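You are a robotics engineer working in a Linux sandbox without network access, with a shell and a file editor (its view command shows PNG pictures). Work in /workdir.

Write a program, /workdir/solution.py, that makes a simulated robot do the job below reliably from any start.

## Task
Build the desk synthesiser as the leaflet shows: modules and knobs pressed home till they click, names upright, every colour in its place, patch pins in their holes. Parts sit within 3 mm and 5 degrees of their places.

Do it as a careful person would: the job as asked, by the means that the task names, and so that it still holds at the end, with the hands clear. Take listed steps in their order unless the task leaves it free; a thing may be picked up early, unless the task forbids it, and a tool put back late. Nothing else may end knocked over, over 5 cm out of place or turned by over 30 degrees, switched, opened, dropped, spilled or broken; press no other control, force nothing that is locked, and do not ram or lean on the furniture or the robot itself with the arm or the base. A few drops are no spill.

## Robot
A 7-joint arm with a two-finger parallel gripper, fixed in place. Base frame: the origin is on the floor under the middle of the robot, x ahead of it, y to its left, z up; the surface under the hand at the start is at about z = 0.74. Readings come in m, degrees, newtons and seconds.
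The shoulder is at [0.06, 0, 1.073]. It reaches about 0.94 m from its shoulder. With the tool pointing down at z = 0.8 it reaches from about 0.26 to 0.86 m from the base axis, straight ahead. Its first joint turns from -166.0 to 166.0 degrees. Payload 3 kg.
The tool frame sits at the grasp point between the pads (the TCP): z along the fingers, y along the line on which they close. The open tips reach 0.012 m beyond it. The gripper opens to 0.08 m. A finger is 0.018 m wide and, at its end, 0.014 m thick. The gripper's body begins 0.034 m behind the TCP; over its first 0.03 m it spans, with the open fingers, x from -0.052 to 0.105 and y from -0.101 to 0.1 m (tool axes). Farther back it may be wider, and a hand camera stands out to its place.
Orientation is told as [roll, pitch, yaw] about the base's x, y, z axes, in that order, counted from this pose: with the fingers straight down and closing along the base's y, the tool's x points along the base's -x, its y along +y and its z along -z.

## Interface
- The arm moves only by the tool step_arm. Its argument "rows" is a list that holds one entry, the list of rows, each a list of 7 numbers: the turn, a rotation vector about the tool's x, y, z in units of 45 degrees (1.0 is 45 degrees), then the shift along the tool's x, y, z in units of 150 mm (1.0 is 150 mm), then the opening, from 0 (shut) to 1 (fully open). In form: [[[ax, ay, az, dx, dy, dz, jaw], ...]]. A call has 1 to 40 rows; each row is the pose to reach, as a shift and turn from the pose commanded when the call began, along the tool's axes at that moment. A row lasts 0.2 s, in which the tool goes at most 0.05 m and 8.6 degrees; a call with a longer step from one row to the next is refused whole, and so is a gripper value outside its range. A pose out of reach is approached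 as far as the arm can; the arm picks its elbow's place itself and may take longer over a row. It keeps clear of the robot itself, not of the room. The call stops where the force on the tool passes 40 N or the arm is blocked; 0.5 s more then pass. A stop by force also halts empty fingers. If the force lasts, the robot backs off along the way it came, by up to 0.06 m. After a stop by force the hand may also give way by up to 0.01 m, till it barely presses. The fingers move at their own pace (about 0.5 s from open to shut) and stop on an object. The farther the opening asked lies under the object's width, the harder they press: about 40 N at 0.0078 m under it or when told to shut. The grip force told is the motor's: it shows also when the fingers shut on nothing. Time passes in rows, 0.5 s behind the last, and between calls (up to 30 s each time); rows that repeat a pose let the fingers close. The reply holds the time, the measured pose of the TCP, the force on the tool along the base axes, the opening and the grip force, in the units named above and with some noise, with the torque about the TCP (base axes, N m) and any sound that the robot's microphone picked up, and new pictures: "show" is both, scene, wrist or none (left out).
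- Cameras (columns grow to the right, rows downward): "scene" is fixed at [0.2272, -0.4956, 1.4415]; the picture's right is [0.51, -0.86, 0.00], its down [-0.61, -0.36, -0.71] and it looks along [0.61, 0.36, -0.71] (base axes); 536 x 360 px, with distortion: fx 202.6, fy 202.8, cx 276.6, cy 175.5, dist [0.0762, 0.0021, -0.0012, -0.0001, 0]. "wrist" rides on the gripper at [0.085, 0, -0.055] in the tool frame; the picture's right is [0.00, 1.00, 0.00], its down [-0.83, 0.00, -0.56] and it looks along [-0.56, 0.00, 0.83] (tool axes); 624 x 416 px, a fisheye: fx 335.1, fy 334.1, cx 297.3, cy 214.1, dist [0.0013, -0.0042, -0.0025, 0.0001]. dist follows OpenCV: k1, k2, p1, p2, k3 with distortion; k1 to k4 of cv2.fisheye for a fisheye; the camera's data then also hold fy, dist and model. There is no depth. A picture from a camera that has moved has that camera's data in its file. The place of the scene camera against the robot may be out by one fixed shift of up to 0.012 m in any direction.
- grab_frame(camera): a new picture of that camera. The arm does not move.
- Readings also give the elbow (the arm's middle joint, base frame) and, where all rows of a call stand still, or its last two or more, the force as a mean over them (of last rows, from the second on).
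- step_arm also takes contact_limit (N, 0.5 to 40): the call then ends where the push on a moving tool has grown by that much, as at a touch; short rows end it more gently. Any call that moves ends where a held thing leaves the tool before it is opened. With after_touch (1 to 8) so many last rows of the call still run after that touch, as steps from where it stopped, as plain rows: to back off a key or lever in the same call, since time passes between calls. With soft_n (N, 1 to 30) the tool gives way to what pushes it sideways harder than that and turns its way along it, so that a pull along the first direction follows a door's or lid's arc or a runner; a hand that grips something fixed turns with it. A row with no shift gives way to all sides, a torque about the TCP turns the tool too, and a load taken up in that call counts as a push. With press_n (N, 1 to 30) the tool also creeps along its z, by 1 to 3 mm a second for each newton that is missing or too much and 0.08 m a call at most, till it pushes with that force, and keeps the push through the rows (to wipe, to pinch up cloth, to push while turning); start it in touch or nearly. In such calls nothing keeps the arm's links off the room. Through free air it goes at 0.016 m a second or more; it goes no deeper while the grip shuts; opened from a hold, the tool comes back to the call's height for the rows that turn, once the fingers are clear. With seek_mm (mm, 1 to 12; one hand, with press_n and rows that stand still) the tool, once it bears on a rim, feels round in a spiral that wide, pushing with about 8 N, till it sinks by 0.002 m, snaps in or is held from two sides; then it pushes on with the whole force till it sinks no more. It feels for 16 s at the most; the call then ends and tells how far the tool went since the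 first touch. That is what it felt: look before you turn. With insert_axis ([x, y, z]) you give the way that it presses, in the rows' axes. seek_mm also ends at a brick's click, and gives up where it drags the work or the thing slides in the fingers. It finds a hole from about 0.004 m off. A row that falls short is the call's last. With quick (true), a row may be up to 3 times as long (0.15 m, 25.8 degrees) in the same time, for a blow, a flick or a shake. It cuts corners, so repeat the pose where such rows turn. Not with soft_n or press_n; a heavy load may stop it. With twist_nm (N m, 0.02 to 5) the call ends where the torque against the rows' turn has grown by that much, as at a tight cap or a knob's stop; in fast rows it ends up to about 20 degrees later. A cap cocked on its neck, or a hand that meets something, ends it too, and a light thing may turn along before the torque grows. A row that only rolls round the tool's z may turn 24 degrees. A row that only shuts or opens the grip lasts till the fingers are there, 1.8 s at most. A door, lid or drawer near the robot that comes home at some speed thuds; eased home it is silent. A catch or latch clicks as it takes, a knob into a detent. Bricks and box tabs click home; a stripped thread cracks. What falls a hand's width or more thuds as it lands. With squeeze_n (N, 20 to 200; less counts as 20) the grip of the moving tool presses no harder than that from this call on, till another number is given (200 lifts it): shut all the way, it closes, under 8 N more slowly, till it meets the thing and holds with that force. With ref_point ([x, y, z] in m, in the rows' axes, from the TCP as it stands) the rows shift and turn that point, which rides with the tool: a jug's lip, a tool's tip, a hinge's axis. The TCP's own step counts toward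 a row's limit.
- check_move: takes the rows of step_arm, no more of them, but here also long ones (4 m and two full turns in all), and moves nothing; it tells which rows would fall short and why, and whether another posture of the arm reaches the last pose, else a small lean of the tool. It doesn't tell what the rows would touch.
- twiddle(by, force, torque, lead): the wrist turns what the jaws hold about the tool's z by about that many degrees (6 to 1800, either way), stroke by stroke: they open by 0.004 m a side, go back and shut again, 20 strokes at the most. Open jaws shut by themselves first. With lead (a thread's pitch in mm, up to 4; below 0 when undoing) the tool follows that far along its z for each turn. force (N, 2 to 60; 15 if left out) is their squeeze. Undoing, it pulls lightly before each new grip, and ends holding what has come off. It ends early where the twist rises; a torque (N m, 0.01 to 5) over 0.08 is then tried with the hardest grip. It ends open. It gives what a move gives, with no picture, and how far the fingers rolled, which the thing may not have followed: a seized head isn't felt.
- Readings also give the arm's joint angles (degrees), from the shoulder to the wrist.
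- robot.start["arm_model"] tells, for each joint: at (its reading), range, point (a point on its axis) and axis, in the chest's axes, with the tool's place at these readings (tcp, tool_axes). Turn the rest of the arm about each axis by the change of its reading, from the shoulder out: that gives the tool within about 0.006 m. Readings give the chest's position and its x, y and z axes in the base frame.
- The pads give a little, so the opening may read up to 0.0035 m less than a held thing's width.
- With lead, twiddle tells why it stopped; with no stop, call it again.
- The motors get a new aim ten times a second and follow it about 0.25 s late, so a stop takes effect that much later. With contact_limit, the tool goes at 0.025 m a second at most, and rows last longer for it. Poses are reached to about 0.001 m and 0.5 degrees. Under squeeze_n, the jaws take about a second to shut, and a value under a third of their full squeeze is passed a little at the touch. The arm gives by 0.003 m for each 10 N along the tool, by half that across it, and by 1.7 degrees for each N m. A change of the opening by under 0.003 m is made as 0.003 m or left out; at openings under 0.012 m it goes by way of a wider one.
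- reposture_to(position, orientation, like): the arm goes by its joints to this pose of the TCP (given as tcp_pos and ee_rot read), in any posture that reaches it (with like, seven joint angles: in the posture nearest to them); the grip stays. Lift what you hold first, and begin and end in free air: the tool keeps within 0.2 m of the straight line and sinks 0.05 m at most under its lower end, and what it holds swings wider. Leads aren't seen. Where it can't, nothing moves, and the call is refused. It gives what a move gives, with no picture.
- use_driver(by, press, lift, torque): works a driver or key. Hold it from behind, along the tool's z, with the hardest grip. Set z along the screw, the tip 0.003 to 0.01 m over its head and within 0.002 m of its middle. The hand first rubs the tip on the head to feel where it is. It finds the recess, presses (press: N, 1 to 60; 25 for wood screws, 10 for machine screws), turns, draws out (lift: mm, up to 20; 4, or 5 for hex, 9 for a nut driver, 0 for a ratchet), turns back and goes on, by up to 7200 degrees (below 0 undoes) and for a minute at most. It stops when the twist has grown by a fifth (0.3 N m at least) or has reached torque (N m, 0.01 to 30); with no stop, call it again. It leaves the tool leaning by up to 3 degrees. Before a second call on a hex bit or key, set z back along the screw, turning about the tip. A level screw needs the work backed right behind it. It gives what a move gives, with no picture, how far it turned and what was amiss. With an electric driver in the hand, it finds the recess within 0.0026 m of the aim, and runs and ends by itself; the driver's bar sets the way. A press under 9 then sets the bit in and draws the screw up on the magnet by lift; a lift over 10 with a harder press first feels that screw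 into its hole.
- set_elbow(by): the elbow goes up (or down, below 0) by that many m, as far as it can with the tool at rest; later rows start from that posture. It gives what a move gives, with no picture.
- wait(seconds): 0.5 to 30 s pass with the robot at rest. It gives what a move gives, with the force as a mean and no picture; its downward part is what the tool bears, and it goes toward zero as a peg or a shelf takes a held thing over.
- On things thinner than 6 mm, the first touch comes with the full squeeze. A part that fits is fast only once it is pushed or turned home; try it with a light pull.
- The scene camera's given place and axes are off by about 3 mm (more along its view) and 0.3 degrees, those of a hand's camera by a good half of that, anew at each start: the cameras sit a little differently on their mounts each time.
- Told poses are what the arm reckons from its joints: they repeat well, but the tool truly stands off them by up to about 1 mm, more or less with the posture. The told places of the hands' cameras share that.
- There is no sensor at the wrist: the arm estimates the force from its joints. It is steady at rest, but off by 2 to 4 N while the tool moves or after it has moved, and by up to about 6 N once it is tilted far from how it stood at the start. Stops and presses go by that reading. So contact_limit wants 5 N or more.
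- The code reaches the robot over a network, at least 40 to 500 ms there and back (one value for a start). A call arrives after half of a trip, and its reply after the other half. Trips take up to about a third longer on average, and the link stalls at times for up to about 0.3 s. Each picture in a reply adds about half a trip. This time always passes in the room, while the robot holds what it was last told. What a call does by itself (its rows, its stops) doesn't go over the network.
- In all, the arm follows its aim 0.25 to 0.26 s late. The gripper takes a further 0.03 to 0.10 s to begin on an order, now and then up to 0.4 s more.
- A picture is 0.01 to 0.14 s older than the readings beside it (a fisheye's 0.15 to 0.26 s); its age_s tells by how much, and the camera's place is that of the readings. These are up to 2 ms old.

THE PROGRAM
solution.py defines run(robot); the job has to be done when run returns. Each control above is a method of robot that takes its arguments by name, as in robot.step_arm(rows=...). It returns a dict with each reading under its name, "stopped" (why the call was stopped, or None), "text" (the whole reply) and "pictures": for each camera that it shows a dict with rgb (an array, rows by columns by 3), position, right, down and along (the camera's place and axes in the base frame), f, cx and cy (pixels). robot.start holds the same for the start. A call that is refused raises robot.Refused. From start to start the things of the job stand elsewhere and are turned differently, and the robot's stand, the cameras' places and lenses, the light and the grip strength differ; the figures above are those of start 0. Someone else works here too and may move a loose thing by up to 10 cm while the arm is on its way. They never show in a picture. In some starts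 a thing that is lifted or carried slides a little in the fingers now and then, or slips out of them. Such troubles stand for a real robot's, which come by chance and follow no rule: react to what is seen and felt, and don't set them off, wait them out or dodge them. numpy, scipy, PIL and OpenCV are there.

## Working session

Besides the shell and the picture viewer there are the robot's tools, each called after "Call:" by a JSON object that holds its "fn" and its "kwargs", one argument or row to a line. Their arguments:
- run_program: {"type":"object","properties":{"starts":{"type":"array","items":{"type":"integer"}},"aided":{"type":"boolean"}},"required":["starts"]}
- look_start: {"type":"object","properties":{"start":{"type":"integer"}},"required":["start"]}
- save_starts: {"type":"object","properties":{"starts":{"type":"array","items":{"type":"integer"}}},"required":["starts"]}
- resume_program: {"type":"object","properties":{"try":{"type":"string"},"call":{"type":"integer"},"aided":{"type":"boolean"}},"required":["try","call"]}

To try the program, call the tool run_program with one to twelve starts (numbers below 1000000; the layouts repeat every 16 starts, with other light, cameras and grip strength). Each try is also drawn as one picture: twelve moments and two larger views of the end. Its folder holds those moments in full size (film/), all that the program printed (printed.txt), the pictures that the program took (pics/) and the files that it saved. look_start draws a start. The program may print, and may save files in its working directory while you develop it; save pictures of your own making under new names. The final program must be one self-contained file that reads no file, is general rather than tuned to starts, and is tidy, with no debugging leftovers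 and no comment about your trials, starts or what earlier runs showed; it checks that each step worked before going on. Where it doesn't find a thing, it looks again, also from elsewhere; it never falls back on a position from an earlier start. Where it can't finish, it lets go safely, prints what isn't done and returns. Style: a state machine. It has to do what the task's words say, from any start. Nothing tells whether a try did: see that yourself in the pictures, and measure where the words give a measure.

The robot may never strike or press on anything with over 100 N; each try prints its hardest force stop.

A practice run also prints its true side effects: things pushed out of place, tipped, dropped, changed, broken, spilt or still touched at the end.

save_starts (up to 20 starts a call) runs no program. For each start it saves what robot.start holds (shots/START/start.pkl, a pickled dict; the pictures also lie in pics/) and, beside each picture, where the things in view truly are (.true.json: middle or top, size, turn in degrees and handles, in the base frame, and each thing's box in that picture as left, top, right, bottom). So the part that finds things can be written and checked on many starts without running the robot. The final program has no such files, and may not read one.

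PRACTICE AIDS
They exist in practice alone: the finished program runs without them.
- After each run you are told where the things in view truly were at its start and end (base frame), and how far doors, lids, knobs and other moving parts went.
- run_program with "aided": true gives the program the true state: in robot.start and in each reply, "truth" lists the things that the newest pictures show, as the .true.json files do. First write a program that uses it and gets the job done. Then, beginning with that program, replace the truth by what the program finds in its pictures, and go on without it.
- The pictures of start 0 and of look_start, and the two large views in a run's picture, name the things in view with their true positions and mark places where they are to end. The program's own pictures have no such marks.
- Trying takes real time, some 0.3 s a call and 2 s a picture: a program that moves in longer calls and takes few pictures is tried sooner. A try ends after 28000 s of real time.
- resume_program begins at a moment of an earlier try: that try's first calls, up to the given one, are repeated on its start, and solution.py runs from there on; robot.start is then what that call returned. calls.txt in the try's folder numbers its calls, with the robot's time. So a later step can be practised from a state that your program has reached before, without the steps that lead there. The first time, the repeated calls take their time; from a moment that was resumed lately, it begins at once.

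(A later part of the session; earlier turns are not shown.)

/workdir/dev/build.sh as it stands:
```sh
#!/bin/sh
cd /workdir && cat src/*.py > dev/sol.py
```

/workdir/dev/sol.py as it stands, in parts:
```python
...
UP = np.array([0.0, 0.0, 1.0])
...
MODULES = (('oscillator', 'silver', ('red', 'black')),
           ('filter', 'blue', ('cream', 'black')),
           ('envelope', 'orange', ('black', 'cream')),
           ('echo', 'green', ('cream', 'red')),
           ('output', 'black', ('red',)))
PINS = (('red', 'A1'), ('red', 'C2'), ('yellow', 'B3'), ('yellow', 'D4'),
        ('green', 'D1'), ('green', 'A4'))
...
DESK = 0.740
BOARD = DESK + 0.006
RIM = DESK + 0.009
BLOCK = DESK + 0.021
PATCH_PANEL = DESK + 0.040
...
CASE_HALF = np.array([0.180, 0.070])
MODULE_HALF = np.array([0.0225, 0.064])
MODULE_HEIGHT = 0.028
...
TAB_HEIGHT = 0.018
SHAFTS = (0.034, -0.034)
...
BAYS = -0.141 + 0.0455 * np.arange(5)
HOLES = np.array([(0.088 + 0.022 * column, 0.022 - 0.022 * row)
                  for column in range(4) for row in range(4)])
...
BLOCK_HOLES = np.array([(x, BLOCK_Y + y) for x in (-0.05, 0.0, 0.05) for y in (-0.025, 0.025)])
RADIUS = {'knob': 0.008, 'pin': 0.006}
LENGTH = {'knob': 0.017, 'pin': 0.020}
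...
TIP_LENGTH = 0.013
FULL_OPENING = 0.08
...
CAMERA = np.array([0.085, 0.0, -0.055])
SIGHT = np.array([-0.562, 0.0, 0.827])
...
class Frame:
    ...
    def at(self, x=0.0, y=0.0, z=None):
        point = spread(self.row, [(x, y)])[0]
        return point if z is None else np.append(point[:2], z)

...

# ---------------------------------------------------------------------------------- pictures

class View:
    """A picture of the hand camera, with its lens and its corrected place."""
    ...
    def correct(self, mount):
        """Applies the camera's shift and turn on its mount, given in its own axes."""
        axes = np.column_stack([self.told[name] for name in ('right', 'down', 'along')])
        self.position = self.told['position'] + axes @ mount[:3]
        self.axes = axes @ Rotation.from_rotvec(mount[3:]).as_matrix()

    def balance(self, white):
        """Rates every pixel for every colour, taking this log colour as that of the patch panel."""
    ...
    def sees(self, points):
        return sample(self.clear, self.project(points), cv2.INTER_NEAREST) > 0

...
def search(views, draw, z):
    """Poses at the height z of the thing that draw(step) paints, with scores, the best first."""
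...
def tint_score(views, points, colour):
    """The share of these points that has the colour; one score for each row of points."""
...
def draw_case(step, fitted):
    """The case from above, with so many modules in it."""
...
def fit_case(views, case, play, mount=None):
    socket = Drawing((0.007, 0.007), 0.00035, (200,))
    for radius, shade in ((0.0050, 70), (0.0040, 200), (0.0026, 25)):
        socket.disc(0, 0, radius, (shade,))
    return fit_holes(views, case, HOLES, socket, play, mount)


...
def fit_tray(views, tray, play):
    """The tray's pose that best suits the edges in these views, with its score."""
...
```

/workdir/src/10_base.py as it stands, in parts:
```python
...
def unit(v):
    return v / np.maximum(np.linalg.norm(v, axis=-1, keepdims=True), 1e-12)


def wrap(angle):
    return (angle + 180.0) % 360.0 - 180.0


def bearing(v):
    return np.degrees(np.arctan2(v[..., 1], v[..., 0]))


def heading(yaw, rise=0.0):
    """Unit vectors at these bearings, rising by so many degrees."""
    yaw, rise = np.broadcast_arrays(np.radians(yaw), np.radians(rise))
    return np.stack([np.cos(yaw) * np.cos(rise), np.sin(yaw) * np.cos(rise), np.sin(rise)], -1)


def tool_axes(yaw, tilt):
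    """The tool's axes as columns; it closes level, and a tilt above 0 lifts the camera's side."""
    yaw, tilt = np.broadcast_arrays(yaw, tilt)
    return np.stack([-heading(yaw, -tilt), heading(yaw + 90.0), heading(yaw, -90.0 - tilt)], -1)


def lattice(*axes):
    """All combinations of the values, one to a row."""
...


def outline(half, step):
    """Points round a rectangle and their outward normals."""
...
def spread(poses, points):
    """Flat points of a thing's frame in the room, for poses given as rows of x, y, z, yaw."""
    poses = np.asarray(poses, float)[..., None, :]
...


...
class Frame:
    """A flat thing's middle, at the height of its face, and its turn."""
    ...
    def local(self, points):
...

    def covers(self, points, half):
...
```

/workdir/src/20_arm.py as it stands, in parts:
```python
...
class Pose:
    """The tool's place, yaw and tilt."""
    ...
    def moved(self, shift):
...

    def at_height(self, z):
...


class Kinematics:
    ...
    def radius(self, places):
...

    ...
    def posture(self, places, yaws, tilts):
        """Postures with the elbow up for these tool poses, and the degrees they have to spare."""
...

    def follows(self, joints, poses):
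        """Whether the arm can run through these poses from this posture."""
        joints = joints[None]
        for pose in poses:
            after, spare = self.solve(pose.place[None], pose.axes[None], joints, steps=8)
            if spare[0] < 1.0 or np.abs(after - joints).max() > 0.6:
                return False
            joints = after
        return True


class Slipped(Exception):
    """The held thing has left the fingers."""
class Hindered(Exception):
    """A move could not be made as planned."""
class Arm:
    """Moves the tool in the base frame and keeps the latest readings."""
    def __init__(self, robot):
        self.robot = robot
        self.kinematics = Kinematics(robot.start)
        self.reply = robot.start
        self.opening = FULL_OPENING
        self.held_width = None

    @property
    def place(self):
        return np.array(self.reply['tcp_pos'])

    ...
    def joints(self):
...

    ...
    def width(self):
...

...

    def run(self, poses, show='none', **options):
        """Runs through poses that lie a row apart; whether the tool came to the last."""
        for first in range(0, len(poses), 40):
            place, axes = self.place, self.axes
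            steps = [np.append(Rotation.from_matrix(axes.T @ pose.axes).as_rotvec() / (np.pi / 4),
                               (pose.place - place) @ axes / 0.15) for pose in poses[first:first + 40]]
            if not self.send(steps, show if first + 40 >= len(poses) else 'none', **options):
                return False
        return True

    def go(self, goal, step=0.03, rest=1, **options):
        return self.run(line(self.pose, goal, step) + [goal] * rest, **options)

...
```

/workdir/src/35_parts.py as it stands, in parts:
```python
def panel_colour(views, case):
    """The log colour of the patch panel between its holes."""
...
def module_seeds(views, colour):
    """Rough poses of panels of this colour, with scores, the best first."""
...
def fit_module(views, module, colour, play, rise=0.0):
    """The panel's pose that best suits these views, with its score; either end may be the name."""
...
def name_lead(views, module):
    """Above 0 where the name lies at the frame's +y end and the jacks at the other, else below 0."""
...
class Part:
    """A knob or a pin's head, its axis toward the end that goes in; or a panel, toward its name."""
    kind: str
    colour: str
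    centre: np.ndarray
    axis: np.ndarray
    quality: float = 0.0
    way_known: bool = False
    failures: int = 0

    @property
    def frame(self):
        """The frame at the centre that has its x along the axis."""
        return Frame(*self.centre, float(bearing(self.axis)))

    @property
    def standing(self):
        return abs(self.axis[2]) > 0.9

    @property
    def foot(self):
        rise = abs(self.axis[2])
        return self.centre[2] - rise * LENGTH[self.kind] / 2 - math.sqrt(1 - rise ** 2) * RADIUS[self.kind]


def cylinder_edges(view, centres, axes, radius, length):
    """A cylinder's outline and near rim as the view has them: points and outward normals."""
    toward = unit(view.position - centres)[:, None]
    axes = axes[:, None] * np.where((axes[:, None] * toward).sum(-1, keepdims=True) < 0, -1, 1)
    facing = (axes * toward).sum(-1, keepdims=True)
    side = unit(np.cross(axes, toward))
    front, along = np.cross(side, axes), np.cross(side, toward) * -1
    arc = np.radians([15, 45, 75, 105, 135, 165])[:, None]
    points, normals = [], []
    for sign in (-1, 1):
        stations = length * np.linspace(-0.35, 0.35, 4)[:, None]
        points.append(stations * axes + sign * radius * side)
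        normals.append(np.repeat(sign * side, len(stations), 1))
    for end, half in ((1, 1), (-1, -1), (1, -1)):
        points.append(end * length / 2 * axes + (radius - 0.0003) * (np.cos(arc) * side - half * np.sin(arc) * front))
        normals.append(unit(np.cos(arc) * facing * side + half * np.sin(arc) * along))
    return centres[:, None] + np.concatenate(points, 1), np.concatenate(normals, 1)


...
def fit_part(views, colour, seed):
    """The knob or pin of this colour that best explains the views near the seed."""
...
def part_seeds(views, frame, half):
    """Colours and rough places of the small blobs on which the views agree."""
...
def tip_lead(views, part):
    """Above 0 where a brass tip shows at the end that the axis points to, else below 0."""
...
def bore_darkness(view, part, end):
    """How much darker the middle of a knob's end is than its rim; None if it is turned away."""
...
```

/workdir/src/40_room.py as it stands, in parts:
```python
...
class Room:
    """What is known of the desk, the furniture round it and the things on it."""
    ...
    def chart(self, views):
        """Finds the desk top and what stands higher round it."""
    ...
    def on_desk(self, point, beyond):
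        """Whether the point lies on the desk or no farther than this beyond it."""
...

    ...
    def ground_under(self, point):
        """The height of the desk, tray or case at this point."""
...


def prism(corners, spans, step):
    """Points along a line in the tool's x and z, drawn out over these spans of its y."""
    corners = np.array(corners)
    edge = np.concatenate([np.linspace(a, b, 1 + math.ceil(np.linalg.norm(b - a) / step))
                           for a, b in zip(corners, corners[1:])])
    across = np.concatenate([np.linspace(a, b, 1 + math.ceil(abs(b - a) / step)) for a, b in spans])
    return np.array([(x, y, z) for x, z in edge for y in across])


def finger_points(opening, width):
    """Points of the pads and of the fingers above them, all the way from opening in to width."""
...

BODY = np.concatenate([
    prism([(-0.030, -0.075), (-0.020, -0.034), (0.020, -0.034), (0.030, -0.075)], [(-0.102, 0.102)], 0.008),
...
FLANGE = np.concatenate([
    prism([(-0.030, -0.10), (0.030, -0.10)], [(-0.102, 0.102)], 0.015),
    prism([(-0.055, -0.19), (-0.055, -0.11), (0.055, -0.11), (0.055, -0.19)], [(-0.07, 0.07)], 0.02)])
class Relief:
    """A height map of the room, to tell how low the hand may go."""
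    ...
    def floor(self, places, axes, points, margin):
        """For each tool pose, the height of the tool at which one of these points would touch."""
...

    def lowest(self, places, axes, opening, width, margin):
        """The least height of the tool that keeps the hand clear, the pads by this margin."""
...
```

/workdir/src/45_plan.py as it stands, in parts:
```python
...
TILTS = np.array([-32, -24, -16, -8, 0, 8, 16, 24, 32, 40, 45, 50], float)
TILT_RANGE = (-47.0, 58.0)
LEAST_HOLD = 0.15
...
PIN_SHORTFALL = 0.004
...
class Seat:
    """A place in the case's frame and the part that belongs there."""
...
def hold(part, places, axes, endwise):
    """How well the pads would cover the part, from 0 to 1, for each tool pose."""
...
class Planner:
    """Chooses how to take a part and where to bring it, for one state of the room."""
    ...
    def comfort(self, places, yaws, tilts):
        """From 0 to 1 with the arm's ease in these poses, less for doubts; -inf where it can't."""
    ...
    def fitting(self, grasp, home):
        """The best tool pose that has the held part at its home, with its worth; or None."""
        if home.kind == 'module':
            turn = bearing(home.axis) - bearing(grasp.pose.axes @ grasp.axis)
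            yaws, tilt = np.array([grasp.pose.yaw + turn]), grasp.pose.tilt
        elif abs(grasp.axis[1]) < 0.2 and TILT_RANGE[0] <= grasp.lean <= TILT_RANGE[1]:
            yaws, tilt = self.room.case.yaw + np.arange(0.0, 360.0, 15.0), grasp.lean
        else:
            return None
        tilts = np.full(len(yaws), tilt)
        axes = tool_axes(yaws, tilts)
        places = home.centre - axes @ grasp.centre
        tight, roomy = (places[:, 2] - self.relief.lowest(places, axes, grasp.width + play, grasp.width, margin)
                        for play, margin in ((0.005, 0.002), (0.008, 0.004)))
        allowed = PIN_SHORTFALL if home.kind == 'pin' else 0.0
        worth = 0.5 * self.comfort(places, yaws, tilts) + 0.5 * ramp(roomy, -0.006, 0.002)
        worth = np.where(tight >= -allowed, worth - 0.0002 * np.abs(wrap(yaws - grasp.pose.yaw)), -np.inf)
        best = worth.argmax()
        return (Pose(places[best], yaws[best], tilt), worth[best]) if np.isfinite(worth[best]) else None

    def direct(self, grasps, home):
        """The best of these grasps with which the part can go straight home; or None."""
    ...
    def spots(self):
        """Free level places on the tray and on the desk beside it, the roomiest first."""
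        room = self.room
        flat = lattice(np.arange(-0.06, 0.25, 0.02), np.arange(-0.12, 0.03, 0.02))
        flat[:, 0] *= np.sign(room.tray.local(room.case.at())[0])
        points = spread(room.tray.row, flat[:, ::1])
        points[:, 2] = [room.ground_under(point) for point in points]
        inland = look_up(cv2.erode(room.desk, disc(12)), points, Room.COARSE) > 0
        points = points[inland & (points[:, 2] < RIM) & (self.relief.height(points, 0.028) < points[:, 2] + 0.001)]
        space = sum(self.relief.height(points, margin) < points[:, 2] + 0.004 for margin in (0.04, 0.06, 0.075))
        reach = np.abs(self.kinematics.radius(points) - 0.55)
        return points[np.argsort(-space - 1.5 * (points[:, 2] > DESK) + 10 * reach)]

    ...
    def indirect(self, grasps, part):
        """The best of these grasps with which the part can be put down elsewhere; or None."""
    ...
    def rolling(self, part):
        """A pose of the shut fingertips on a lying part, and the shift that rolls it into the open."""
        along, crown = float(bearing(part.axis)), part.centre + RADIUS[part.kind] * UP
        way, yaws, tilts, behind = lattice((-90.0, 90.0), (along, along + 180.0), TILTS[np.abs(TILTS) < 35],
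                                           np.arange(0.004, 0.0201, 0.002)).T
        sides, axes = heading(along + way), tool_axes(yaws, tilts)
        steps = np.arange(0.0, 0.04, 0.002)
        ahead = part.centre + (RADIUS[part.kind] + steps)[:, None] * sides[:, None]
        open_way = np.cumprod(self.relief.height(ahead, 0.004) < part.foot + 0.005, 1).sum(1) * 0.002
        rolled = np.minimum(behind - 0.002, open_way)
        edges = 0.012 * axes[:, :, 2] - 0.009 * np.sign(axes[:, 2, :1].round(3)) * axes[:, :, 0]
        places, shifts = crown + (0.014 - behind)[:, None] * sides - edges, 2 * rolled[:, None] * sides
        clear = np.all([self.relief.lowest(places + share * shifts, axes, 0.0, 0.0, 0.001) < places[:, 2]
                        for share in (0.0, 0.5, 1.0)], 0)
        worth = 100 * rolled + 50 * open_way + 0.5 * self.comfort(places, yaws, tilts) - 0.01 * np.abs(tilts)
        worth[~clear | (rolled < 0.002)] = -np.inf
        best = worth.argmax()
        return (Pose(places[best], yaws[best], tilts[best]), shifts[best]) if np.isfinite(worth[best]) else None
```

View /workdir/v/a.png

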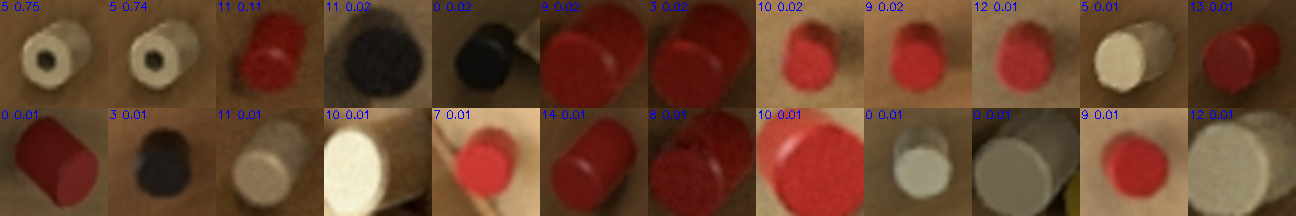

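```bash
cd /workdir
python3 - <<'E'
p='src/20_arm.py'; s=open(p).read()
s=s.replace('''        self.held_width = None

    @property
    def place(self):''','''        self.held_width = None
        self.clicks = 0

    @property
    def place(self):''')
old=s[s.index("    @property\n    def clicked"):s.index("    def run(self, poses")]
new='''    def call(self, control, **arguments):
        """Uses one of the robot's controls, listens for clicks and notices a lost hold."""
        try:
            self.reply = control(**arguments)
        except self.robot.Refused as refusal:
            raise Hindered(str(refusal)) from None
        self.clicks += sum(text.startswith('heard') and ('snap' in text or 'click' in text)
                           for text in self.reply['text'].split('\\n'))
        if self.held_width is not None and self.width < min(0.004, self.held_width / 2):
            self.held_width = None
            raise Slipped()

    def send(self, steps, show='none', **options):
        """One call of step_arm with these turns and shifts; whether it ran to its end."""
        rows = [[*map(float, step), self.opening / FULL_OPENING] for step in steps]
        self.call(self.robot.step_arm, rows=[rows], show=show, **options)
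        return not self.reply['stopped'] and 'out of reach' not in self.reply['text']

'''
s=s.replace(old,new)
old=s[s.index("    def go(self, goal"):]
new='''    def go(self, goal, step=0.02, **options):
        """Goes straight to a pose nearby."""
        start = self.pose
        goal = replace(goal, yaw=start.yaw + wrap(goal.yaw - start.yaw))
        return self.run(line(start, goal, step), **options)

    def feel_to(self, goal):
        """Goes slowly to the pose, or as far as the first touch; the height that is still missing."""
        self.go(goal, step=0.005, contact_limit=8.0)
        return self.place[2] - goal.place[2]

    def rise(self, height):
        return self.go(self.pose.moved(height * UP), step=0.012)

    def rest(self, rows=1, **options):
        return self.send(np.zeros((rows, 6)), **options)

    def open_to(self, opening):
        self.held_width = None
        self.opening = min(opening, FULL_OPENING)
        self.rest(2)

    def shut(self):
        self.opening = 0.0
        self.rest(3)

    def press(self, force, rows=6, **options):
        """Presses straight down and then takes most of the load off again."""
        self.rest(rows, press_n=force, insert_axis=[float(-z) for z in self.axes[2]], **options)
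        self.ease()

    def ease(self):
        excess = self.reply['wrist_force'][2] - 6.0
        if excess > 4.0:
            self.send([np.append(np.zeros(3), 0.00022 * excess * self.axes[2] / 0.15)])

    def reposture(self, goal):
        """Goes to the pose by the joints, into the posture with the elbow up."""
        angles = Rotation.from_matrix(goal.axes @ tool_axes(0.0, 0.0)).as_euler('xyz', degrees=True)
        self.call(self.robot.reposture_to, position=goal.place.tolist(), orientation=angles.tolist(),
                  like=np.degrees(self.kinematics.posture_for(goal)).tolist())


def line(start, goal, step):
    """Poses a row apart from start to goal."""
    shift, turn, lean = goal.place - start.place, goal.yaw - start.yaw, goal.tilt - start.tilt
    count = max(1, math.ceil(np.linalg.norm(shift) / step), math.ceil(math.hypot(turn, lean) / 7.5))
    return [Pose(start.place + share * shift, start.yaw + share * turn, start.tilt + share * lean)
            for share in np.arange(1, count + 1) / count]
'''
s=s.replace(old,new)
s=s.replace('''    def follows(self, joints, poses):''','''    def posture_for(self, pose):
        return self.posture(pose.place[None], np.array([pose.yaw]), np.array([pose.tilt]))[0][0]

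    def follows(self, joints, poses):''')
open(p,'w').write(s)

p='src/45_plan.py'; s=open(p).read()
s=s.replace('''        allowed = PIN_SHORTFALL if home.kind == 'pin' else 0.0
''','''        allowed = PIN_SHORTFALL if home.kind == 'pin' else 0.0
        places[:, 2] -= np.clip(tight, -allowed, 0.0)
''')
s=s.replace("TILT_RANGE = (-47.0, 58.0)","TILT_RANGE = (-47.0, 59.0)")
s=s.replace("points = spread(room.tray.row, flat[:, ::1])","points = spread(room.tray.row, flat)")
open(p,'w').write(s)
E
cat > src/48_hand.py <<'E'


# ------------------------------------------------------------------- travelling and looking

LEAST_QUALITY = {'cream': 0.42, 'black': 0.48, 'red': 0.45, 'yellow': 0.45, 'green': 0.45}
BORE_DARKNESS = 0.13


class Pilot:
    """Takes the hand through the room, clear of all that is known to be there."""

    def __init__(self, arm, room):
        self.arm, self.room, self.kinematics = arm, room, arm.kinematics

    def travel(self, goal, load=None, **options):
        """Goes to a pose in free air; load holds points of a carried thing in the tool's frame."""
        relief = Relief(self.room)
        path = self.route(goal, relief, load)
        if path is None:
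            self.unwind(goal)
            path = self.route(goal, relief, load)
        if path is None or not self.arm.run(path + path[-1:], **options):
            raise Hindered('the hand could not get there')

    def unwind(self, goal):
        """Draws the hand up and in, and there takes a posture that suits the goal."""
        start = self.arm.pose
        if start.place[2] < DESK + 0.26:
            self.arm.go(start.at_height(DESK + 0.26))
        place = self.kinematics.shoulder + 0.5 * heading(self.kinematics.azimuth(start.place))
        turn = self.kinematics.azimuth(place) - self.kinematics.azimuth(goal.place)
        self.arm.reposture(Pose(place, goal.yaw + turn, goal.tilt / 2).at_height(DESK + 0.32))

    def route(self, goal, relief, load):
        """Poses to the goal that the arm can follow, with the turn made where it is able to."""
        start, kinematics = self.arm.pose, self.kinematics
        swing = (kinematics.azimuth(goal.place) - kinematics.azimuth(start.place)
                 - math.degrees(kinematics.posture_for(goal)[6] - self.arm.joints[6]))
        goal = replace(goal, yaw=start.yaw + swing + wrap(goal.yaw - start.yaw - swing))
        middle = (start.place + goal.place) / 2
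        inward = middle + (0.55 - kinematics.radius(middle)) * heading(kinematics.azimuth(middle))
        for via in (None, goal.place, start.place, middle, inward):
            turning = [] if via is None else [replace(start, place=via), replace(goal, place=via)]
            corners = [start, *turning, goal]
            level = [start] + [pose for a, b in zip(corners, corners[1:]) for pose in line(a, b, 0.035)]
            cruise = self.lifted(level, relief, load)
            path = line(start, cruise[0], 0.02) + cruise + cruise[-1:] + line(cruise[-1], goal, 0.02)
            if kinematics.follows(self.arm.joints, path):
                return path
        return None

    def lifted(self, poses, relief, load):
        """The poses raised so that the hand and its load pass over everything."""
        places, axes = np.array([pose.place for pose in poses]), np.array([pose.axes for pose in poses])
        points = np.concatenate([*(part[::5] for part in finger_points(self.arm.opening, self.arm.opening)),
                                 np.zeros((0, 3)) if load is None else load])
        needed = np.max([relief.floor(places, axes, points, 0.02) + 0.012,
                         DESK + 0.045 - (points @ axes.transpose(0, 2, 1))[..., 2].min(1),
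                         relief.floor(places, axes, np.concatenate([BODY[::2], FLANGE]), 0.02) + 0.012], 0)
        apart = np.abs(np.subtract.outer(*[np.arange(len(poses))] * 2))
        heights = np.maximum(places[:, 2], (needed - 0.012 * np.maximum(apart - 1, 0)).max(1))
        return [pose.at_height(z) for pose, z in zip(poses, heights)]


def sighting(target, yaw, tilt, distance):
    """The tool's place that has the target in the middle of the picture, at this distance."""
    return target - tool_axes(yaw, tilt) @ (CAMERA + distance * SIGHT)


def nearest(views, point, count):
    """So many of the views that show the point and its surroundings, the nearest first."""
    showing = [view for view in views if view.sees(point + 0.013 * heading(np.arange(0, 360, 60))).all()]
    return sorted(showing, key=lambda view: np.linalg.norm(view.position - point))[:count]


class Eyes:
    """Takes pictures with the hand camera and keeps the room's list of loose parts."""

    def __init__(self, pilot):
        self.pilot, self.arm, self.room, self.kinematics = pilot, pilot.arm, pilot.room, pilot.kinematics
        self.mount = np.zeros(6)
        self.white = None

    def adjust(self, views):
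        for view in views:
            view.correct(self.mount)
            if self.white is not None:
                view.balance(self.white)
        return views

    def picture_from(self, pose):
        self.arm.opening = FULL_OPENING
        self.pilot.travel(pose, show='wrist')
        view = View(self.arm.reply['pictures']['wrist'], self.arm.width)
        drift = np.abs(self.arm.joints - self.kinematics.posture_for(pose)).max()
        if drift > 0.35 and pose.place[2] > DESK + 0.13:
            self.arm.reposture(pose)
        return self.adjust([view])[0]

    def look(self, target, distance, sides=(0.0,), yaws=None, tilt=27.0):
        """Pictures of the target, stepping aside by these lengths; yaws come in order of liking."""
        kinematics, planner = self.kinematics, Planner(self.kinematics, self.room)
        if yaws is None:
            yaws = self.arm.pose.yaw + np.arange(0.0, 360.0, 30.0)
            yaws = yaws[np.argsort(np.abs(kinematics.roll(target, yaws) - math.degrees(self.arm.joints[6])))]
        yaw, side = lattice(yaws, sides).T
        axes, tilts = tool_axes(yaw, tilt), np.full(len(yaw), tilt)
        for back in np.arange(0.0, 0.3, 0.05):
            places = sighting(target - back * heading(kinematics.azimuth(target)), yaw, tilt, distance)
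            places += side[:, None] * axes[:, :, 1]
            rise = np.maximum(0, planner.relief.lowest(places, axes, FULL_OPENING, FULL_OPENING, 0.02) + 0.03 - places[:, 2])
            places[:, 2] += rise
            worth = (planner.comfort(places, yaw, tilts) - 15 * rise).reshape(len(yaws), -1).min(1)
            if np.isfinite(worth).any():
                first = len(sides) * (worth - 0.04 * np.arange(len(yaws))).argmax()
                return [self.picture_from(Pose(place, yaw[first], tilt)) for place in places[first:first + len(sides)]]
        raise Hindered('there is no place to look from')

    def look_at_case(self, sides=(0.0,)):
        """Pictures of the whole case, from which its pose is brought up to date."""
        case = self.room.case
        views = self.look(case.at(0.02, 0.0), 0.25, sides, case.yaw + np.array([90, -90, 60, -60, 120, -120, 0, 180]))
        fitted = fit_case(views, case, 0.005)
        if fitted is None:
            modules = sum(seat.kind == 'module' for seat in self.room.fitted)
            _, rough = search(views, lambda step: draw_case(step, modules), PATCH_PANEL)[0]
            fitted = fit_case(views, rough, 0.009)
        if fitted is not None:
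            self.room.case = fit_case(views, fitted, 0.002) or fitted
        return views if fitted else None

    def note(self, found, stale):
        """Takes the found parts into the list, in place of the stale ones and of their doubles."""
        known = self.room.loose
        taken = [seat.part(self.room.case) for seat in self.room.fitted]
        self.room.loose = [part for part in known if part not in stale]
        for part in sorted(found, key=lambda part: -part.quality):
            if any(part.overlaps(other) for other in taken):
                continue
            taken.append(part)
            part.failures = max([old.failures for old in known if part.overlaps(old)], default=0)
            self.room.loose = [old for old in self.room.loose if not part.overlaps(old)] + [part]

    def find_modules(self, views, colours, frame=None, reach=1.0):
        """Lists the loose modules of these colours that the views show within reach of the frame."""
        frame, found = frame or self.room.case, []
        for colour in colours:
            seeds = []
            for _, seed in module_seeds(views, colour):
                if (self.room.on_desk(seed.at(), 0.04) and frame.covers(seed.at(), reach) and len(seeds) < 4
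                        and all(np.linalg.norm(seed.at() - other.at()) > 0.03 for other in seeds)
                        and not self.room.case.covers(seed.at(), CASE_HALF)):
                    seeds.append(seed)
            for seed in seeds:
                near = nearest(views, seed.at(), 3)
                if len(near) >= 2:
                    quality, panel = fit_module(near, seed, colour, 0.006, rise=0.004)
                    lead = name_lead(near, panel)
                    if quality > 0.5 and 0.023 < panel.z - DESK < 0.04:
                        found.append(Part('module', colour, panel.at(), heading(panel.yaw + math.copysign(90, lead)),
                                          quality, way_known=abs(lead) > 0.3))
        self.note(found, [part for part in self.room.loose if part.kind == 'module' and part.colour in colours
                          and frame.covers(part.centre, reach)])

    def find_small_parts(self, views, frame, reach):
        """Lists the loose knobs and pins that the views show within reach of the frame."""
        found = []
        for colour, seed in part_seeds(views, frame, np.array([reach, reach]) + 0.02):
            near = nearest(views, seed, 3)
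            if len(near) >= 2 and frame.covers(seed, reach) and self.room.on_desk(seed, 0.02):
                found.append(fit_part(near, colour, seed))
        found = [part for part in found if part.quality > LEAST_QUALITY[part.colour] and self.settle(part, views)]
        self.note(found, [part for part in self.room.loose if part.kind != 'module'
                          and frame.covers(part.centre, reach - 0.01) and len(nearest(views, part.centre, 2)) == 2])

    def settle(self, part, views):
        """Sets a part on what lies under it and tells its ends apart; whether it rests there at all."""
        ground = self.room.ground_under(part.centre)
        gap = part.foot - ground
        if abs(gap) < 0.0025 and (part.standing or abs(part.axis[2]) < 0.1):
            part.centre[2] -= gap
        if part.standing:
            part.axis = UP if part.kind == 'pin' and not self.room.hole_at(part.centre) else -UP
        elif part.kind == 'pin':
            part.axis = part.axis * math.copysign(1, tip_lead(nearest(views, part.centre, 3) or views, part))
        part.way_known = part.kind == 'pin'
        return -0.006 < gap < (0.004 if part.standing else 0.012)

    def find_bore(self, knob, views):
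        """Points the knob's axis at its bored end, looking along it if it lies on its side."""
        if not knob.standing:
            yaws = bearing(knob.axis) + np.array([0, 180, 20, -20, 160, -160, 40, -40, 140, -140])
            views = self.look(knob.centre, 0.17, yaws=yaws, tilt=-8.0)
        for end in (1, -1):
            darkness = [value for value in (bore_darkness(view, knob, end) for view in views) if value is not None]
            if darkness:
                knob.axis = knob.axis * (end if np.mean(darkness) > BORE_DARKNESS else -end)
                knob.way_known = True
                return

    def in_place(self, views, home):
        """Whether the views show the part at its home."""
        if home.kind == 'module':
            panel = replace(home.frame, yaw=home.frame.yaw - 90.0)
            quality, seen = fit_module(views, panel, home.colour, 0.001)
            return quality > 0.5 and np.linalg.norm(seen.at() - panel.at()) < 0.003
        crown = home.centre + LENGTH[home.kind] / 2 * UP + 0.003 * heading(np.arange(0, 360, 45))
        return tint_score(views, crown, home.colour) > 0.3
E
cat > src/50_job.py <<'E'


# ----------------------------------------------------------------------------------- the job

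MOST_TRIES = 10
ENTRY = {'module': 0.027, 'knob': 0.010, 'pin': 0.013}
CLICK_FORCE = 28.0


def leaflet():
    """The seats in the order in which the leaflet fills them."""
    modules = [Seat(f'{name} module', 'module', colour, x, 0.0) for (name, colour, _), x in zip(MODULES, BAYS)]
    knobs = [Seat(f'{place} knob of the {module.name}', 'knob', colour, module.x, y, module)
             for module, (_, _, colours) in zip(modules, MODULES)
             for place, colour, y in zip(('upper', 'lower'), colours, SHAFTS)]
    pins = [Seat(f'{colour} pin in {hole}', 'pin', colour, *HOLES[4 * 'ABCD'.index(hole[0]) + int(hole[1]) - 1])
            for colour, hole in PINS]
    return modules + knobs + pins


class Job:
    """The state machine: each state does one step, checks it and returns the next state."""

    def __init__(self, robot):
        self.arm, self.room = Arm(robot), Room()
        self.kinematics = self.arm.kinematics
        self.pilot = Pilot(self.arm, self.room)
        self.eyes = Eyes(self.pilot)
        self.seats = leaflet()
        self.views = []
        self.seat = self.part = self.grasp = self.home = None
        self.searches = self.reviews = self.hindrances = 0

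    def run(self):
        state = self.find_case
        while state:
            try:
                state = state()
            except Slipped:
                state = self.after_slip
            except Hindered:
                state = self.back_off

    @property
    def open_seats(self):
        return [seat for seat in self.seats if seat not in self.room.fitted]

    @property
    def wanted_modules(self):
        return [seat.colour for seat in self.open_seats if seat.kind == 'module']

    def overview(self, azimuth, outward):
        """A picture from high over this bearing, with the camera's side toward the robot or away."""
        target = np.append(self.kinematics.shoulder[:2], DESK) + (0.55 if outward else 0.68) * heading(azimuth)
        yaw, tilt = (azimuth + 180.0, 40.0) if outward else (azimuth, 15.0)
        return self.eyes.picture_from(Pose(sighting(target, yaw, tilt, 0.5), yaw, tilt))

    # Getting to know the room.

    def find_case(self):
        """Looks round till the case is in sight, then charts the desk about it."""
        for azimuth in (25, -10, 60, 95, -45, 130, -80):
            self.views.append(self.overview(azimuth, outward=False))
            score, case = search(self.views[-1:], lambda step: draw_case(step, 0), PATCH_PANEL)[0]
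            if score > 0.62:
                break
        else:
            score, case = search(self.views, lambda step: draw_case(step, 0), PATCH_PANEL)[0]
        middle = self.kinematics.azimuth(case.at())
        self.views += [self.overview(middle + turn, outward=False) for turn in (-70, -35, 0, 35)]
        self.views += [self.overview(middle + turn, outward=True) for turn in (52, 17, -17, -52)]
        self.room.case = search(self.views, lambda step: draw_case(step, 0), PATCH_PANEL)[0][1]
        self.room.chart(self.views)
        return self.calibrate

    def calibrate(self):
        """Measures the case, and the camera's mount with it, on the patch holes from four sides."""
        eyes, room = self.eyes, self.room
        if not (eyes.look_at_case() or eyes.look_at_case((-0.05, 0.05))):
            return self.finish
        middle, views = room.case.at(*HOLES.mean(0)), []
        for turn, tilt, distance in ((170, 10, 0.2), (70, 10, 0.2), (0, 20, 0.26), (-70, 0, 0.18))[::-1]:
            yaws = self.kinematics.azimuth(middle) + turn + np.array([0, -20, 20, -40, 40])
            views += eyes.look(middle, distance, yaws=yaws, tilt=tilt)
        for play in (0.007, 0.002):
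            room.case = fit_case(views, room.case, play, eyes.mount) or room.case
        eyes.white = panel_colour(eyes.adjust(views), room.case)
        self.views = eyes.adjust(self.views + views)
        eyes.look_at_case()
        return self.find_parts

    def find_parts(self):
        """Finds the modules, the tray, and the knobs and pins on and round it."""
        eyes, room = self.eyes, self.room
        eyes.find_modules(self.views, self.wanted_modules)
        trays = []
        for score, tray in search(self.views, draw_tray, BOARD)[:5]:
            quality, tray = fit_tray(nearest(self.views, tray.at(), 4) or self.views, replace(tray, z=RIM), 0.006)
            trays.append((score + 2 * quality - room.case.covers(tray.at(), CASE_HALF + 0.06), tray))
        tray = max(trays, key=lambda item: item[0])[1]
        close = [view for y in (-0.12, 0.0, 0.12) for view in eyes.look(tray.at(0.0, y), 0.29, (-0.07, 0.07))]
        room.tray = fit_tray(close, tray, 0.003)[1]
        self.views += close
        room.chart(self.views)
        eyes.find_small_parts(close, room.tray, 0.27)
        return self.choose

    def search_again(self):
        """Looks over the desk for a missing part, from other places each time."""
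        self.searches += 1
        eyes, room = self.eyes, self.room
        yaws = 75.0 * self.searches + np.arange(0.0, 360.0, 30.0)
        toward_tray = unit(room.tray.at(z=DESK) - room.case.at(z=DESK))
        row = room.case.at(z=DESK) + np.outer((-0.2, -0.35, 0.0, -0.5, 0.2), toward_tray)
        tray = [room.tray.at(x, y) for x, y in ((0, 0), (0, 0.15), (0, -0.15), (-0.14, 0.08), (-0.14, -0.08))]
        for point in [*row, *tray] if self.seat.kind == 'module' else [*tray, *row[::-1]]:
            self.scan(point + 0.03 * heading(130.0 * self.searches), 0.27, 0.17, yaws)
            if any(part.failures < 3 for part in self.candidates()):
                return self.choose
        self.seat.tries += 3
        return self.choose

    def scan(self, point, distance, reach, yaws=None):
        """Takes a stereo pair of this place and renews what is known of the parts there."""
        views = self.eyes.look(point, distance, (-distance / 4, distance / 4), yaws)
        if self.seat.kind == 'module':
            self.eyes.find_modules(views, [self.seat.colour], Frame(*point, 0.0), reach + 0.06)
        else:
            self.eyes.find_small_parts(views, Frame(*point, 0.0), reach)
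        return views

    # One part after the other.

    def candidates(self):
        return [part for part in self.room.loose if (part.kind, part.colour) == (self.seat.kind, self.seat.colour)]

    def choose(self):
        """Takes up the leaflet's next seat and the most promising part for it."""
        ready = [seat for seat in self.open_seats if seat.tries < MOST_TRIES and seat.base not in self.open_seats]
        if not ready:
            return self.review
        self.seat = ready[0]
        parts = [part for part in self.candidates() if part.failures < 5]
        if not parts:
            return self.search_again
        self.part = max(parts, key=lambda part: part.quality - 0.15 * part.failures)
        return self.inspect

    def inspect(self):
        """Looks closely at the chosen part, which may have been moved since it was last seen."""
        self.seat.tries += 1
        known = self.part
        yaws = 100.0 * known.failures + np.arange(0.0, 360.0, 30.0) if known.failures else None
        views = self.scan(known.centre, 0.22, 0.06, yaws)
        same = [part for part in self.candidates() if part is not known
                and np.linalg.norm(part.centre - known.centre) < 0.04]
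        if not same:
            self.room.loose = [part for part in self.room.loose if part is not known]
            if known.kind != 'module':
                self.eyes.find_small_parts(views, known.frame, 0.16)
            return self.choose
        self.part = min(same, key=lambda part: np.linalg.norm(part.centre - known.centre))
        if self.part.kind == 'knob':
            self.eyes.find_bore(self.part, views)
        return self.plan if self.part.way_known else self.give_up_part

    def give_up_part(self):
        self.part.failures += 1
        return self.choose

    def plan(self):
        """Chooses a grasp that leads to the seat, or else to a place where the part lies better."""
        part, planner = self.part, Planner(self.kinematics, self.room, self.part)
        lying = part.kind != 'module' and not part.standing
        grasps = planner.grasps(part)
        if lying and (not grasps or grasps[0].value < 1.2):
            grasps += [grasp for skew in (-12, 12, -24, 24) for grasp in planner.grasps(part, skew)]
            grasps.sort(key=lambda grasp: -grasp.value)
        homes = [self.seat.part(self.room.case)]
        if part.kind == 'pin' and lying:
            homes += self.room.block_homes(part)
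        for least in (1.3, -np.inf):
            good = [grasp for grasp in grasps if grasp.value > least]
            for self.home in homes:
                self.grasp = planner.direct(good, self.home)
                if self.grasp:
                    return self.grip
            self.home, self.grasp = None, planner.indirect(good, part) if part.kind != 'module' else None
            if self.grasp:
                return self.grip
            if lying and part.failures < 3 and not any(grasp.value > 0.8 for grasp in grasps) and planner.rolling(part):
                return self.roll
        return self.give_up_part

    def roll(self):
        """Rolls a hemmed-in part into the open under the shut fingertips."""
        pose, shift = Planner(self.kinematics, self.room, self.part).rolling(self.part)
        self.arm.opening = 0.0
        self.pilot.travel(pose.moved(0.012 * UP))
        self.arm.go(pose.moved(-0.001 * UP), step=0.002, contact_limit=6.0)
        self.arm.ease()
        self.arm.go(self.arm.pose.moved(shift), step=0.003)
        self.arm.rise(0.03)
        self.part.centre = self.part.centre + shift / 2
        return self.inspect

    def grip(self):
        """Closes on the part and lifts it, if the fingers get down and find its width."""
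        arm, grasp = self.arm, self.grasp
        arm.opening = grasp.opening
        self.pilot.travel(grasp.pose.moved(0.02 * UP))
        if arm.feel_to(grasp.pose) < 0.002:
            arm.shut()
            if abs(arm.width + 0.001 - grasp.width) < 0.001 + 0.07 * grasp.width:
                self.room.loose.remove(self.part)
                arm.held_width = arm.width
                arm.rise(0.018)
                return self.insert if self.home else self.set_down
            arm.open_to(grasp.opening)
        arm.rise(0.03)
        self.part.failures += 1
        return self.inspect

    def carry_to(self, pose):
        self.pilot.travel(pose, (self.part.bulk() - self.grasp.pose.place) @ self.grasp.pose.axes)

    def release(self):
        self.arm.open_to(self.grasp.width + 0.007)
        self.arm.rise(0.035)

    def insert(self):
        """Brings the held part into its bay, shaft or hole, and presses what has to click."""
        arm, kind = self.arm, self.part.kind
        fitting = Planner(self.kinematics, self.room).fitting(self.grasp, self.home)
        if not fitting:
            return self.set_down
        pose, clicks = fitting[0], arm.clicks
        self.carry_to(pose.moved((ENTRY[kind] + 0.007) * UP))
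        if arm.feel_to(pose.moved(0.0015 * UP)) > 0.004:
            arm.ease()
            arm.press(10.0, rows=3, seek_mm=5)
        if arm.place[2] - pose.place[2] > ENTRY[kind] - 0.004:
            arm.rise(0.015)
            self.part.failures += 1
            self.eyes.doubt_case = True
            return self.set_down
        if kind != 'pin' and arm.clicks == clicks:
            arm.press(CLICK_FORCE)
        self.release()
        if not self.room.case.covers(self.home.centre, CASE_HALF):
            return self.left_at(self.home)
        return self.check if kind == 'pin' or arm.clicks > clicks else self.press_home

    def press_home(self):
        """Presses a part that has not clicked with the shut fingertips."""
        arm, home = self.arm, self.home
        top = home.centre + (TAB_HEIGHT if home.kind == 'module' else LENGTH[home.kind] / 2) * UP
        pose = replace(arm.pose, place=top - lowest_edges(arm.axes[None])[0])
        arm.shut()
        arm.go(pose.moved(0.014 * UP))
        arm.feel_to(pose)
        arm.press(30.0, rows=10)
        arm.rise(0.03)
        return self.check

    def check(self):
        """Looks whether the part is in its place, and where the case now stands."""
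        views = self.eyes.look_at_case() or self.eyes.look_at_case((-0.05, 0.05))
        if views and self.eyes.in_place(views, self.seat.part(self.room.case)):
            self.room.fitted.append(self.seat)
        else:
            self.scan(self.home.centre, 0.22, 0.12)
        return self.choose

    def set_down(self):
        """Puts the held part down: a module where it came from, a knob or pin to suit the next grasp."""
        resting = None
        if self.part.kind != 'module':
            resting = Planner(self.kinematics, self.room).resting(self.grasp, self.part)
        pose, part = resting[:2] if resting else (self.grasp.pose, self.part)
        self.carry_to(pose.moved(0.012 * UP))
        self.arm.feel_to(pose)
        self.arm.ease()
        self.release()
        if self.home:
            self.eyes.look_at_case()
        return self.left_at(part)

    def left_at(self, part):
        self.part = replace(part, failures=self.part.failures if self.home else 0)
        self.room.loose.append(self.part)
        return self.inspect if self.seat.tries < MOST_TRIES else self.choose

    # Mishaps, and the end.

    def after_slip(self):
        """Looks for the part that has left the fingers."""
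        under = np.append(self.arm.place[:2], DESK)
        self.arm.rise(0.04)
        self.arm.rest(8)
        self.scan(under, 0.27, 0.17)
        return self.choose

    def back_off(self):
        """Frees the hand after a move that failed, puts down what it holds and tries anew."""
        self.hindrances += 1
        if self.hindrances > 12:
            return self.finish
        self.arm.rise(0.04)
        if self.arm.held_width:
            return self.set_down
        if self.seat is None:
            return self.find_case
        self.seat.tries += 1
        return self.give_up_part if self.part else self.choose

    def review(self):
        """Looks over the finished work once more, and goes back to what is not in its place."""
        self.reviews += 1
        views = self.eyes.look_at_case((-0.05, 0.05))
        amiss = [seat for seat in self.room.fitted if views and not self.eyes.in_place(views, seat.part(self.room.case))]
        self.room.fitted = [seat for seat in self.room.fitted if seat not in amiss]
        return self.choose if amiss and self.reviews < 3 else self.finish

    def finish(self):
        """Leaves the hand open and clear of the desk, and tells what is not done."""
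        for seat in self.open_seats:
            print(f'Not done: the {seat.name}.')
        try:
            if self.arm.held_width:
                self.arm.feel_to(self.arm.pose.at_height(DESK + 0.012))
            self.arm.open_to(self.arm.width + 0.01)
            self.arm.go(self.arm.pose.at_height(max(self.arm.place[2], DESK + 0.25)))
        except (Slipped, Hindered):
            print('The hand could not be drawn back.')


def run(robot):
    Job(robot).run()
E
python3 - <<'E'
p='/workdir/src/35_parts.py'; s=open(p).read()
s=s.replace('''def cylinder_edges(''','''    def overlaps(self, other):
        if (self.kind == 'module') != (other.kind == 'module'):
            return False
        return np.linalg.norm(self.centre - other.centre) < (0.035 if self.kind == 'module' else 0.0095)

    def bulk(self):
        """Points on the part's outside, enough to keep it clear of other things."""
        if self.kind == 'module':
            return spread(self.frame.row, outline(MODULE_HALF[::-1], 0.015)[0]) - MODULE_HEIGHT * UP
        tip = TIP_LENGTH if self.kind == 'pin' else 0.0
        ends = self.centre + np.outer((-LENGTH[self.kind] / 2, LENGTH[self.kind] / 2 + tip), self.axis)
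        return np.concatenate([ends + step for step in RADIUS[self.kind] * np.vstack([np.eye(3), -np.eye(3)])])


def cylinder_edges(''').replace("RADIUS[self.kind]\n\n\n    def overlaps","RADIUS[self.kind]\n\n    def overlaps")
open(p,'w').write(s)
p='/workdir/src/40_room.py'; s=open(p).read()
s=s.replace('''def prism(''','''    def hole_at(self, point):
        """Whether the block or the patch panel has a hole under this point."""
        return any(np.linalg.norm(frame.local(point) - holes, axis=1).min() < 0.003
                   for frame, holes in ((self.tray, BLOCK_HOLES), (self.case, HOLES)))

    def block_homes(self, pin):
        """The pin as it would stand in each of the block's free holes."""
        homes = [replace(pin, centre=self.tray.at(*hole, BLOCK + LENGTH['pin'] / 2), axis=-UP) for hole in BLOCK_HOLES]
        return [home for home in homes if all(np.linalg.norm(home.centre - part.centre) > 0.025 for part in self.loose)]


def prism(''').replace(">= 0])\n\n\n    def hole_at",">= 0])\n\n    def hole_at")
s=s.replace('''BODY = np.concatenate([''','''def lowest_edges(axes):
    """For each turn of the tool, the way from the TCP to the middle of the fingertips' lowest edge."""
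    return 0.012 * axes[:, :, 2] - 0.009 * np.sign(axes[:, 2, :1].round(1)) * axes[:, :, 0]


BODY = np.concatenate([''')
open(p,'w').write(s)
p='/workdir/src/45_plan.py'; s=open(p).read()
s=s.replace('''        edges = 0.012 * axes[:, :, 2] - 0.009 * np.sign(axes[:, 2, :1].round(3)) * axes[:, :, 0]
        places, shifts = crown + (0.014 - behind)[:, None] * sides - edges, 2 * rolled[:, None] * sides
''','''        places, shifts = crown + (0.014 - behind)[:, None] * sides - lowest_edges(axes), 2 * rolled[:, None] * sides
''')
open(p,'w').write(s)
p='/workdir/src/50_job.py'; s=open(p).read()
s=s.replace("            self.eyes.doubt_case = True\n","")
open(p,'w').write(s)
E
```

```text
(no output)
```

```bash
cd /workdir && cat > dev/tail.py <<'E'


# ---- dev tail ----
import pickle, time, traceback, functools
np.set_printoptions(suppress=True, precision=4, linewidth=200)
LOG, NOTES = [], []
QUIET = ('clock', 'tcp_pos', 'ee_rot', 'wrist_force', 'moment', 'grip_width', 'finger_force', 'joint angles', 'elbow', 'chest position', 'chest axes', 'mean force', "joints allow a turn about the tool's z of")
def strip(r):
    r = dict(r); r['pictures'] = {k: {a: b for a, b in v.items() if a != 'rgb'} for k, v in r.get('pictures', {}).items()}; return r
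class Proxy:
    def __init__(s, robot):
        s.r, s.start, s.Refused, s.calls = robot, robot.start, robot.Refused, [('start', {}, strip(robot.start))]
    def __getattr__(s, name):
        def call(**kw):
            try: r = getattr(s.r, name)(**kw)
            except s.Refused as e:
                s.calls.append((name, kw, str(e))); LOG.append(f'    #{len(s.calls)-1} REFUSED {e}'); raise
            s.calls.append((name, kw, strip(r)))
            extra = [l for l in r['text'].split('\n') if l.split(':')[0] not in QUIET and 'picture' not in l[:12]]
            o = ' '.join(f'{k}={v}' for k, v in kw.items() if k in ('contact_limit', 'press_n', 'seek_mm')) + (' PIC' if r.get('pictures') else '')
            LOG.append(f"    #{len(s.calls)-1} {name[:4]} n{len(kw.get('rows',[[]])[0])} {o} t{r['clock']:.0f} {r['tcp_pos']} F{r['wrist_force']} w{r['grip_width']} {r['stopped'] or ''} {' | '.join(extra)[:260]}")
            return r
        return call
def pp(p): return p and f'{p.colour} {p.kind} {p.centre.round(4)} ax{p.axis.round(2)} q{p.quality:.2f} f{p.failures}'
def traced(name, fn):
    @functools.wraps(fn)
    def g(self, *a, **k):
        LOG.append(f'{name} [{self.seat and self.seat.name} try {self.seat and self.seat.tries}]'); t0 = time.process_time()
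        if name in ('after_slip', 'back_off', 'search_again', 'press_home', 'give_up_part', 'roll'): NOTES.append(f'{name}@{len(self.arm.robot.calls)}')
        try: r = fn(self, *a, **k)
        except (Slipped, Hindered) as e: LOG.append(f'  !! {e!r}'); raise
        if name in ('inspect', 'choose'): LOG.append(f'  part {pp(self.part)}')
        if name == 'inspect' and r.__name__ == 'choose': NOTES.append(f'gone@{len(self.arm.robot.calls)}')
        if name == 'grip' and r.__name__ == 'inspect': NOTES.append(f'missed@{len(self.arm.robot.calls)}')
        if name == 'insert' and r.__name__ == 'set_down': NOTES.append(f'noentry@{len(self.arm.robot.calls)}')
        if name == 'check' and self.seat not in self.room.fitted: NOTES.append(f'unseen@{len(self.arm.robot.calls)}')
        if name == 'plan' and self.grasp: g_ = self.grasp; LOG.append(f'  grasp {g_.pose.place.round(4)} yaw {g_.pose.yaw:.0f} tilt {g_.pose.tilt} open {g_.opening:.3f} c{g_.centre.round(4)} lean {g_.lean:.0f} v{g_.value:.2f} -> {self.home and self.home.centre}')
        if name in ('calibrate', 'check'): LOG.append(f'  case {self.room.case.row} mount {self.eyes.mount}')
        if name in ('find_parts', 'search_again', 'after_slip'): LOG.append(f'  tray {self.room.tray.row}'); LOG.extend('  loose ' + pp(p) for p in sorted(self.room.loose, key=lambda p: (p.kind, p.colour)))
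        if time.process_time() - t0 > 4: LOG.append(f'  cpu {time.process_time() - t0:.0f}')
        return r
    return g
for _n in 'find_case calibrate find_parts search_again choose inspect give_up_part plan roll grip insert press_home check set_down after_slip back_off review finish'.split():
    if hasattr(Job, _n): setattr(Job, _n, traced(_n, getattr(Job, _n)))
def run(robot):
    px = Proxy(robot); job = Job(px); t0 = time.time()
    try: job.run()
    except Exception: LOG.append(traceback.format_exc()); print(traceback.format_exc()[-700:])
    open('log.txt', 'w').write('\n'.join(LOG) + '\n'); pickle.dump(px.calls, open('calls.pkl', 'wb'))
    pickle.dump(dict(mount=job.eyes.mount, white=job.eyes.white, desk=job.room.desk, furniture=job.room.furniture, case=job.room.case and job.room.case.row, tray=job.room.tray and job.room.tray.row), open('state.pkl', 'wb'))
    print('fitted', len(job.room.fitted), 'calls', len(px.calls), 'real', round(time.time() - t0), *NOTES[:25])
E
cat > dev/build.sh <<'E'
#!/bin/sh
# build.sh: dev/sol.py only; build.sh dbg: solution.py with the debug tail; build.sh final: plain solution.py
cd /workdir && cat src/*.py > dev/sol.py
[ "$1" = dbg ] && cat dev/sol.py dev/tail.py > solution.py
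[ "$1" = final ] && cp dev/sol.py solution.py
python3 -m py_compile dev/sol.py
E
sh dev/build.sh dbg
```

```text
(no output)
```

Call:
{"fn": "run_program", "kwargs": {
  "starts": [35]
}}

```text
start 35: the program ran to its end; ended at 1918 s after 602 calls; force stops 0; side effects: none; picture: runs/016_start35/film.png
truly, at the start (base frame, m): synthesiser case middle [0.504, 0.364, 0.762], turned 134.0 degrees; patch pin middle [0.757, 0.251, 0.754], turned 139.0 degrees; patch pin middle [0.785, 0.073, 0.746], turned 160.0 degrees; patch pin middle [0.711, 0.07, 0.752], turned -62.0 degrees; patch pin middle [0.743, 0.306, 0.746], turned 36.0 degrees; patch pin middle [0.785, 0.17, 0.764], turned -45.0 degrees; patch pin middle [0.823, 0.252, 0.746], turned 1.0 degrees; oscillator module middle [0.279, 0.626, 0.769], turned -45.0 degrees; filter module middle [0.226, 0.467, 0.769], turned -45.0 degrees; envelope module middle [0.226, 0.679, 0.769], turned -45.0 degrees; echo module middle [0.158, 0.547, 0.769], turned 82.0 degrees; output module middle [0.332, 0.573, 0.769], turned -45.0 degrees; round knob middle [0.505, 0.19, 0.748], turned -142.0 degrees; round knob middle [0.842, 0.176, 0.748], turned 98.0 degrees; round knob middle [0.62, -0.001, 0.754], turned 57.0 degrees; round knob middle [0.545, 0.174, 0.748], turned -112.0 degrees
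truly, at the end (base frame, m): synthesiser case middle [0.504, 0.364, 0.762], turned 134.0 degrees; patch pin middle [0.413, 0.459, 0.783], turned 59.0 degrees; patch pin middle [0.426, 0.412, 0.783], turned -2.0 degrees; patch pin middle [0.429, 0.506, 0.783], turned -60.0 degrees; patch pin middle [0.444, 0.459, 0.783], turned -174.0 degrees; patch pin middle [0.382, 0.46, 0.783], turned 58.0 degrees; patch pin middle [0.475, 0.458, 0.783], turned 166.0 degrees; oscillator module middle [0.279, 0.626, 0.769], turned -45.0 degrees; filter module middle [0.57, 0.295, 0.777], turned 134.0 degrees; envelope module middle [0.226, 0.679, 0.769], turned -45.0 degrees; echo module middle [0.506, 0.361, 0.777], turned 134.0 degrees; output module middle [0.475, 0.395, 0.777], turned 134.0 degrees; round knob middle [0.505, 0.19, 0.748], turned -142.0 degrees; round knob middle [0.842, 0.176, 0.748], turned 98.0 degrees; round knob middle [0.572, 0.085, 0.754], turned -137.0 degrees; round knob middle [0.545, 0.174, 0.748], turned -112.0 degrees
Not done: the oscillator module.
Not done: the envelope module.
Not done: the upper knob of the oscillator module.
Not done: the lower knob of the oscillator module.
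Not done: the upper knob of the filter module.
Not done: the upper knob of the envelope module.
Not done: the lower knob of the envelope module.
fitted 13 calls 603 real 2655 search_again@32 give_up_part@36 give_up_part@38 give_up_part@41 gone@43 search_again@43 give_up_part@49 give_up_part@51 give_up_part@53 gone@55 search_again@55 gone@69 search_again@69 give_up_part@75 search_again@90 search_again@117 search_again@140 search_again@166 missed@206 gone@209 unseen@256 noentry@266 noentry@282 noentry@300 noentry@319
```

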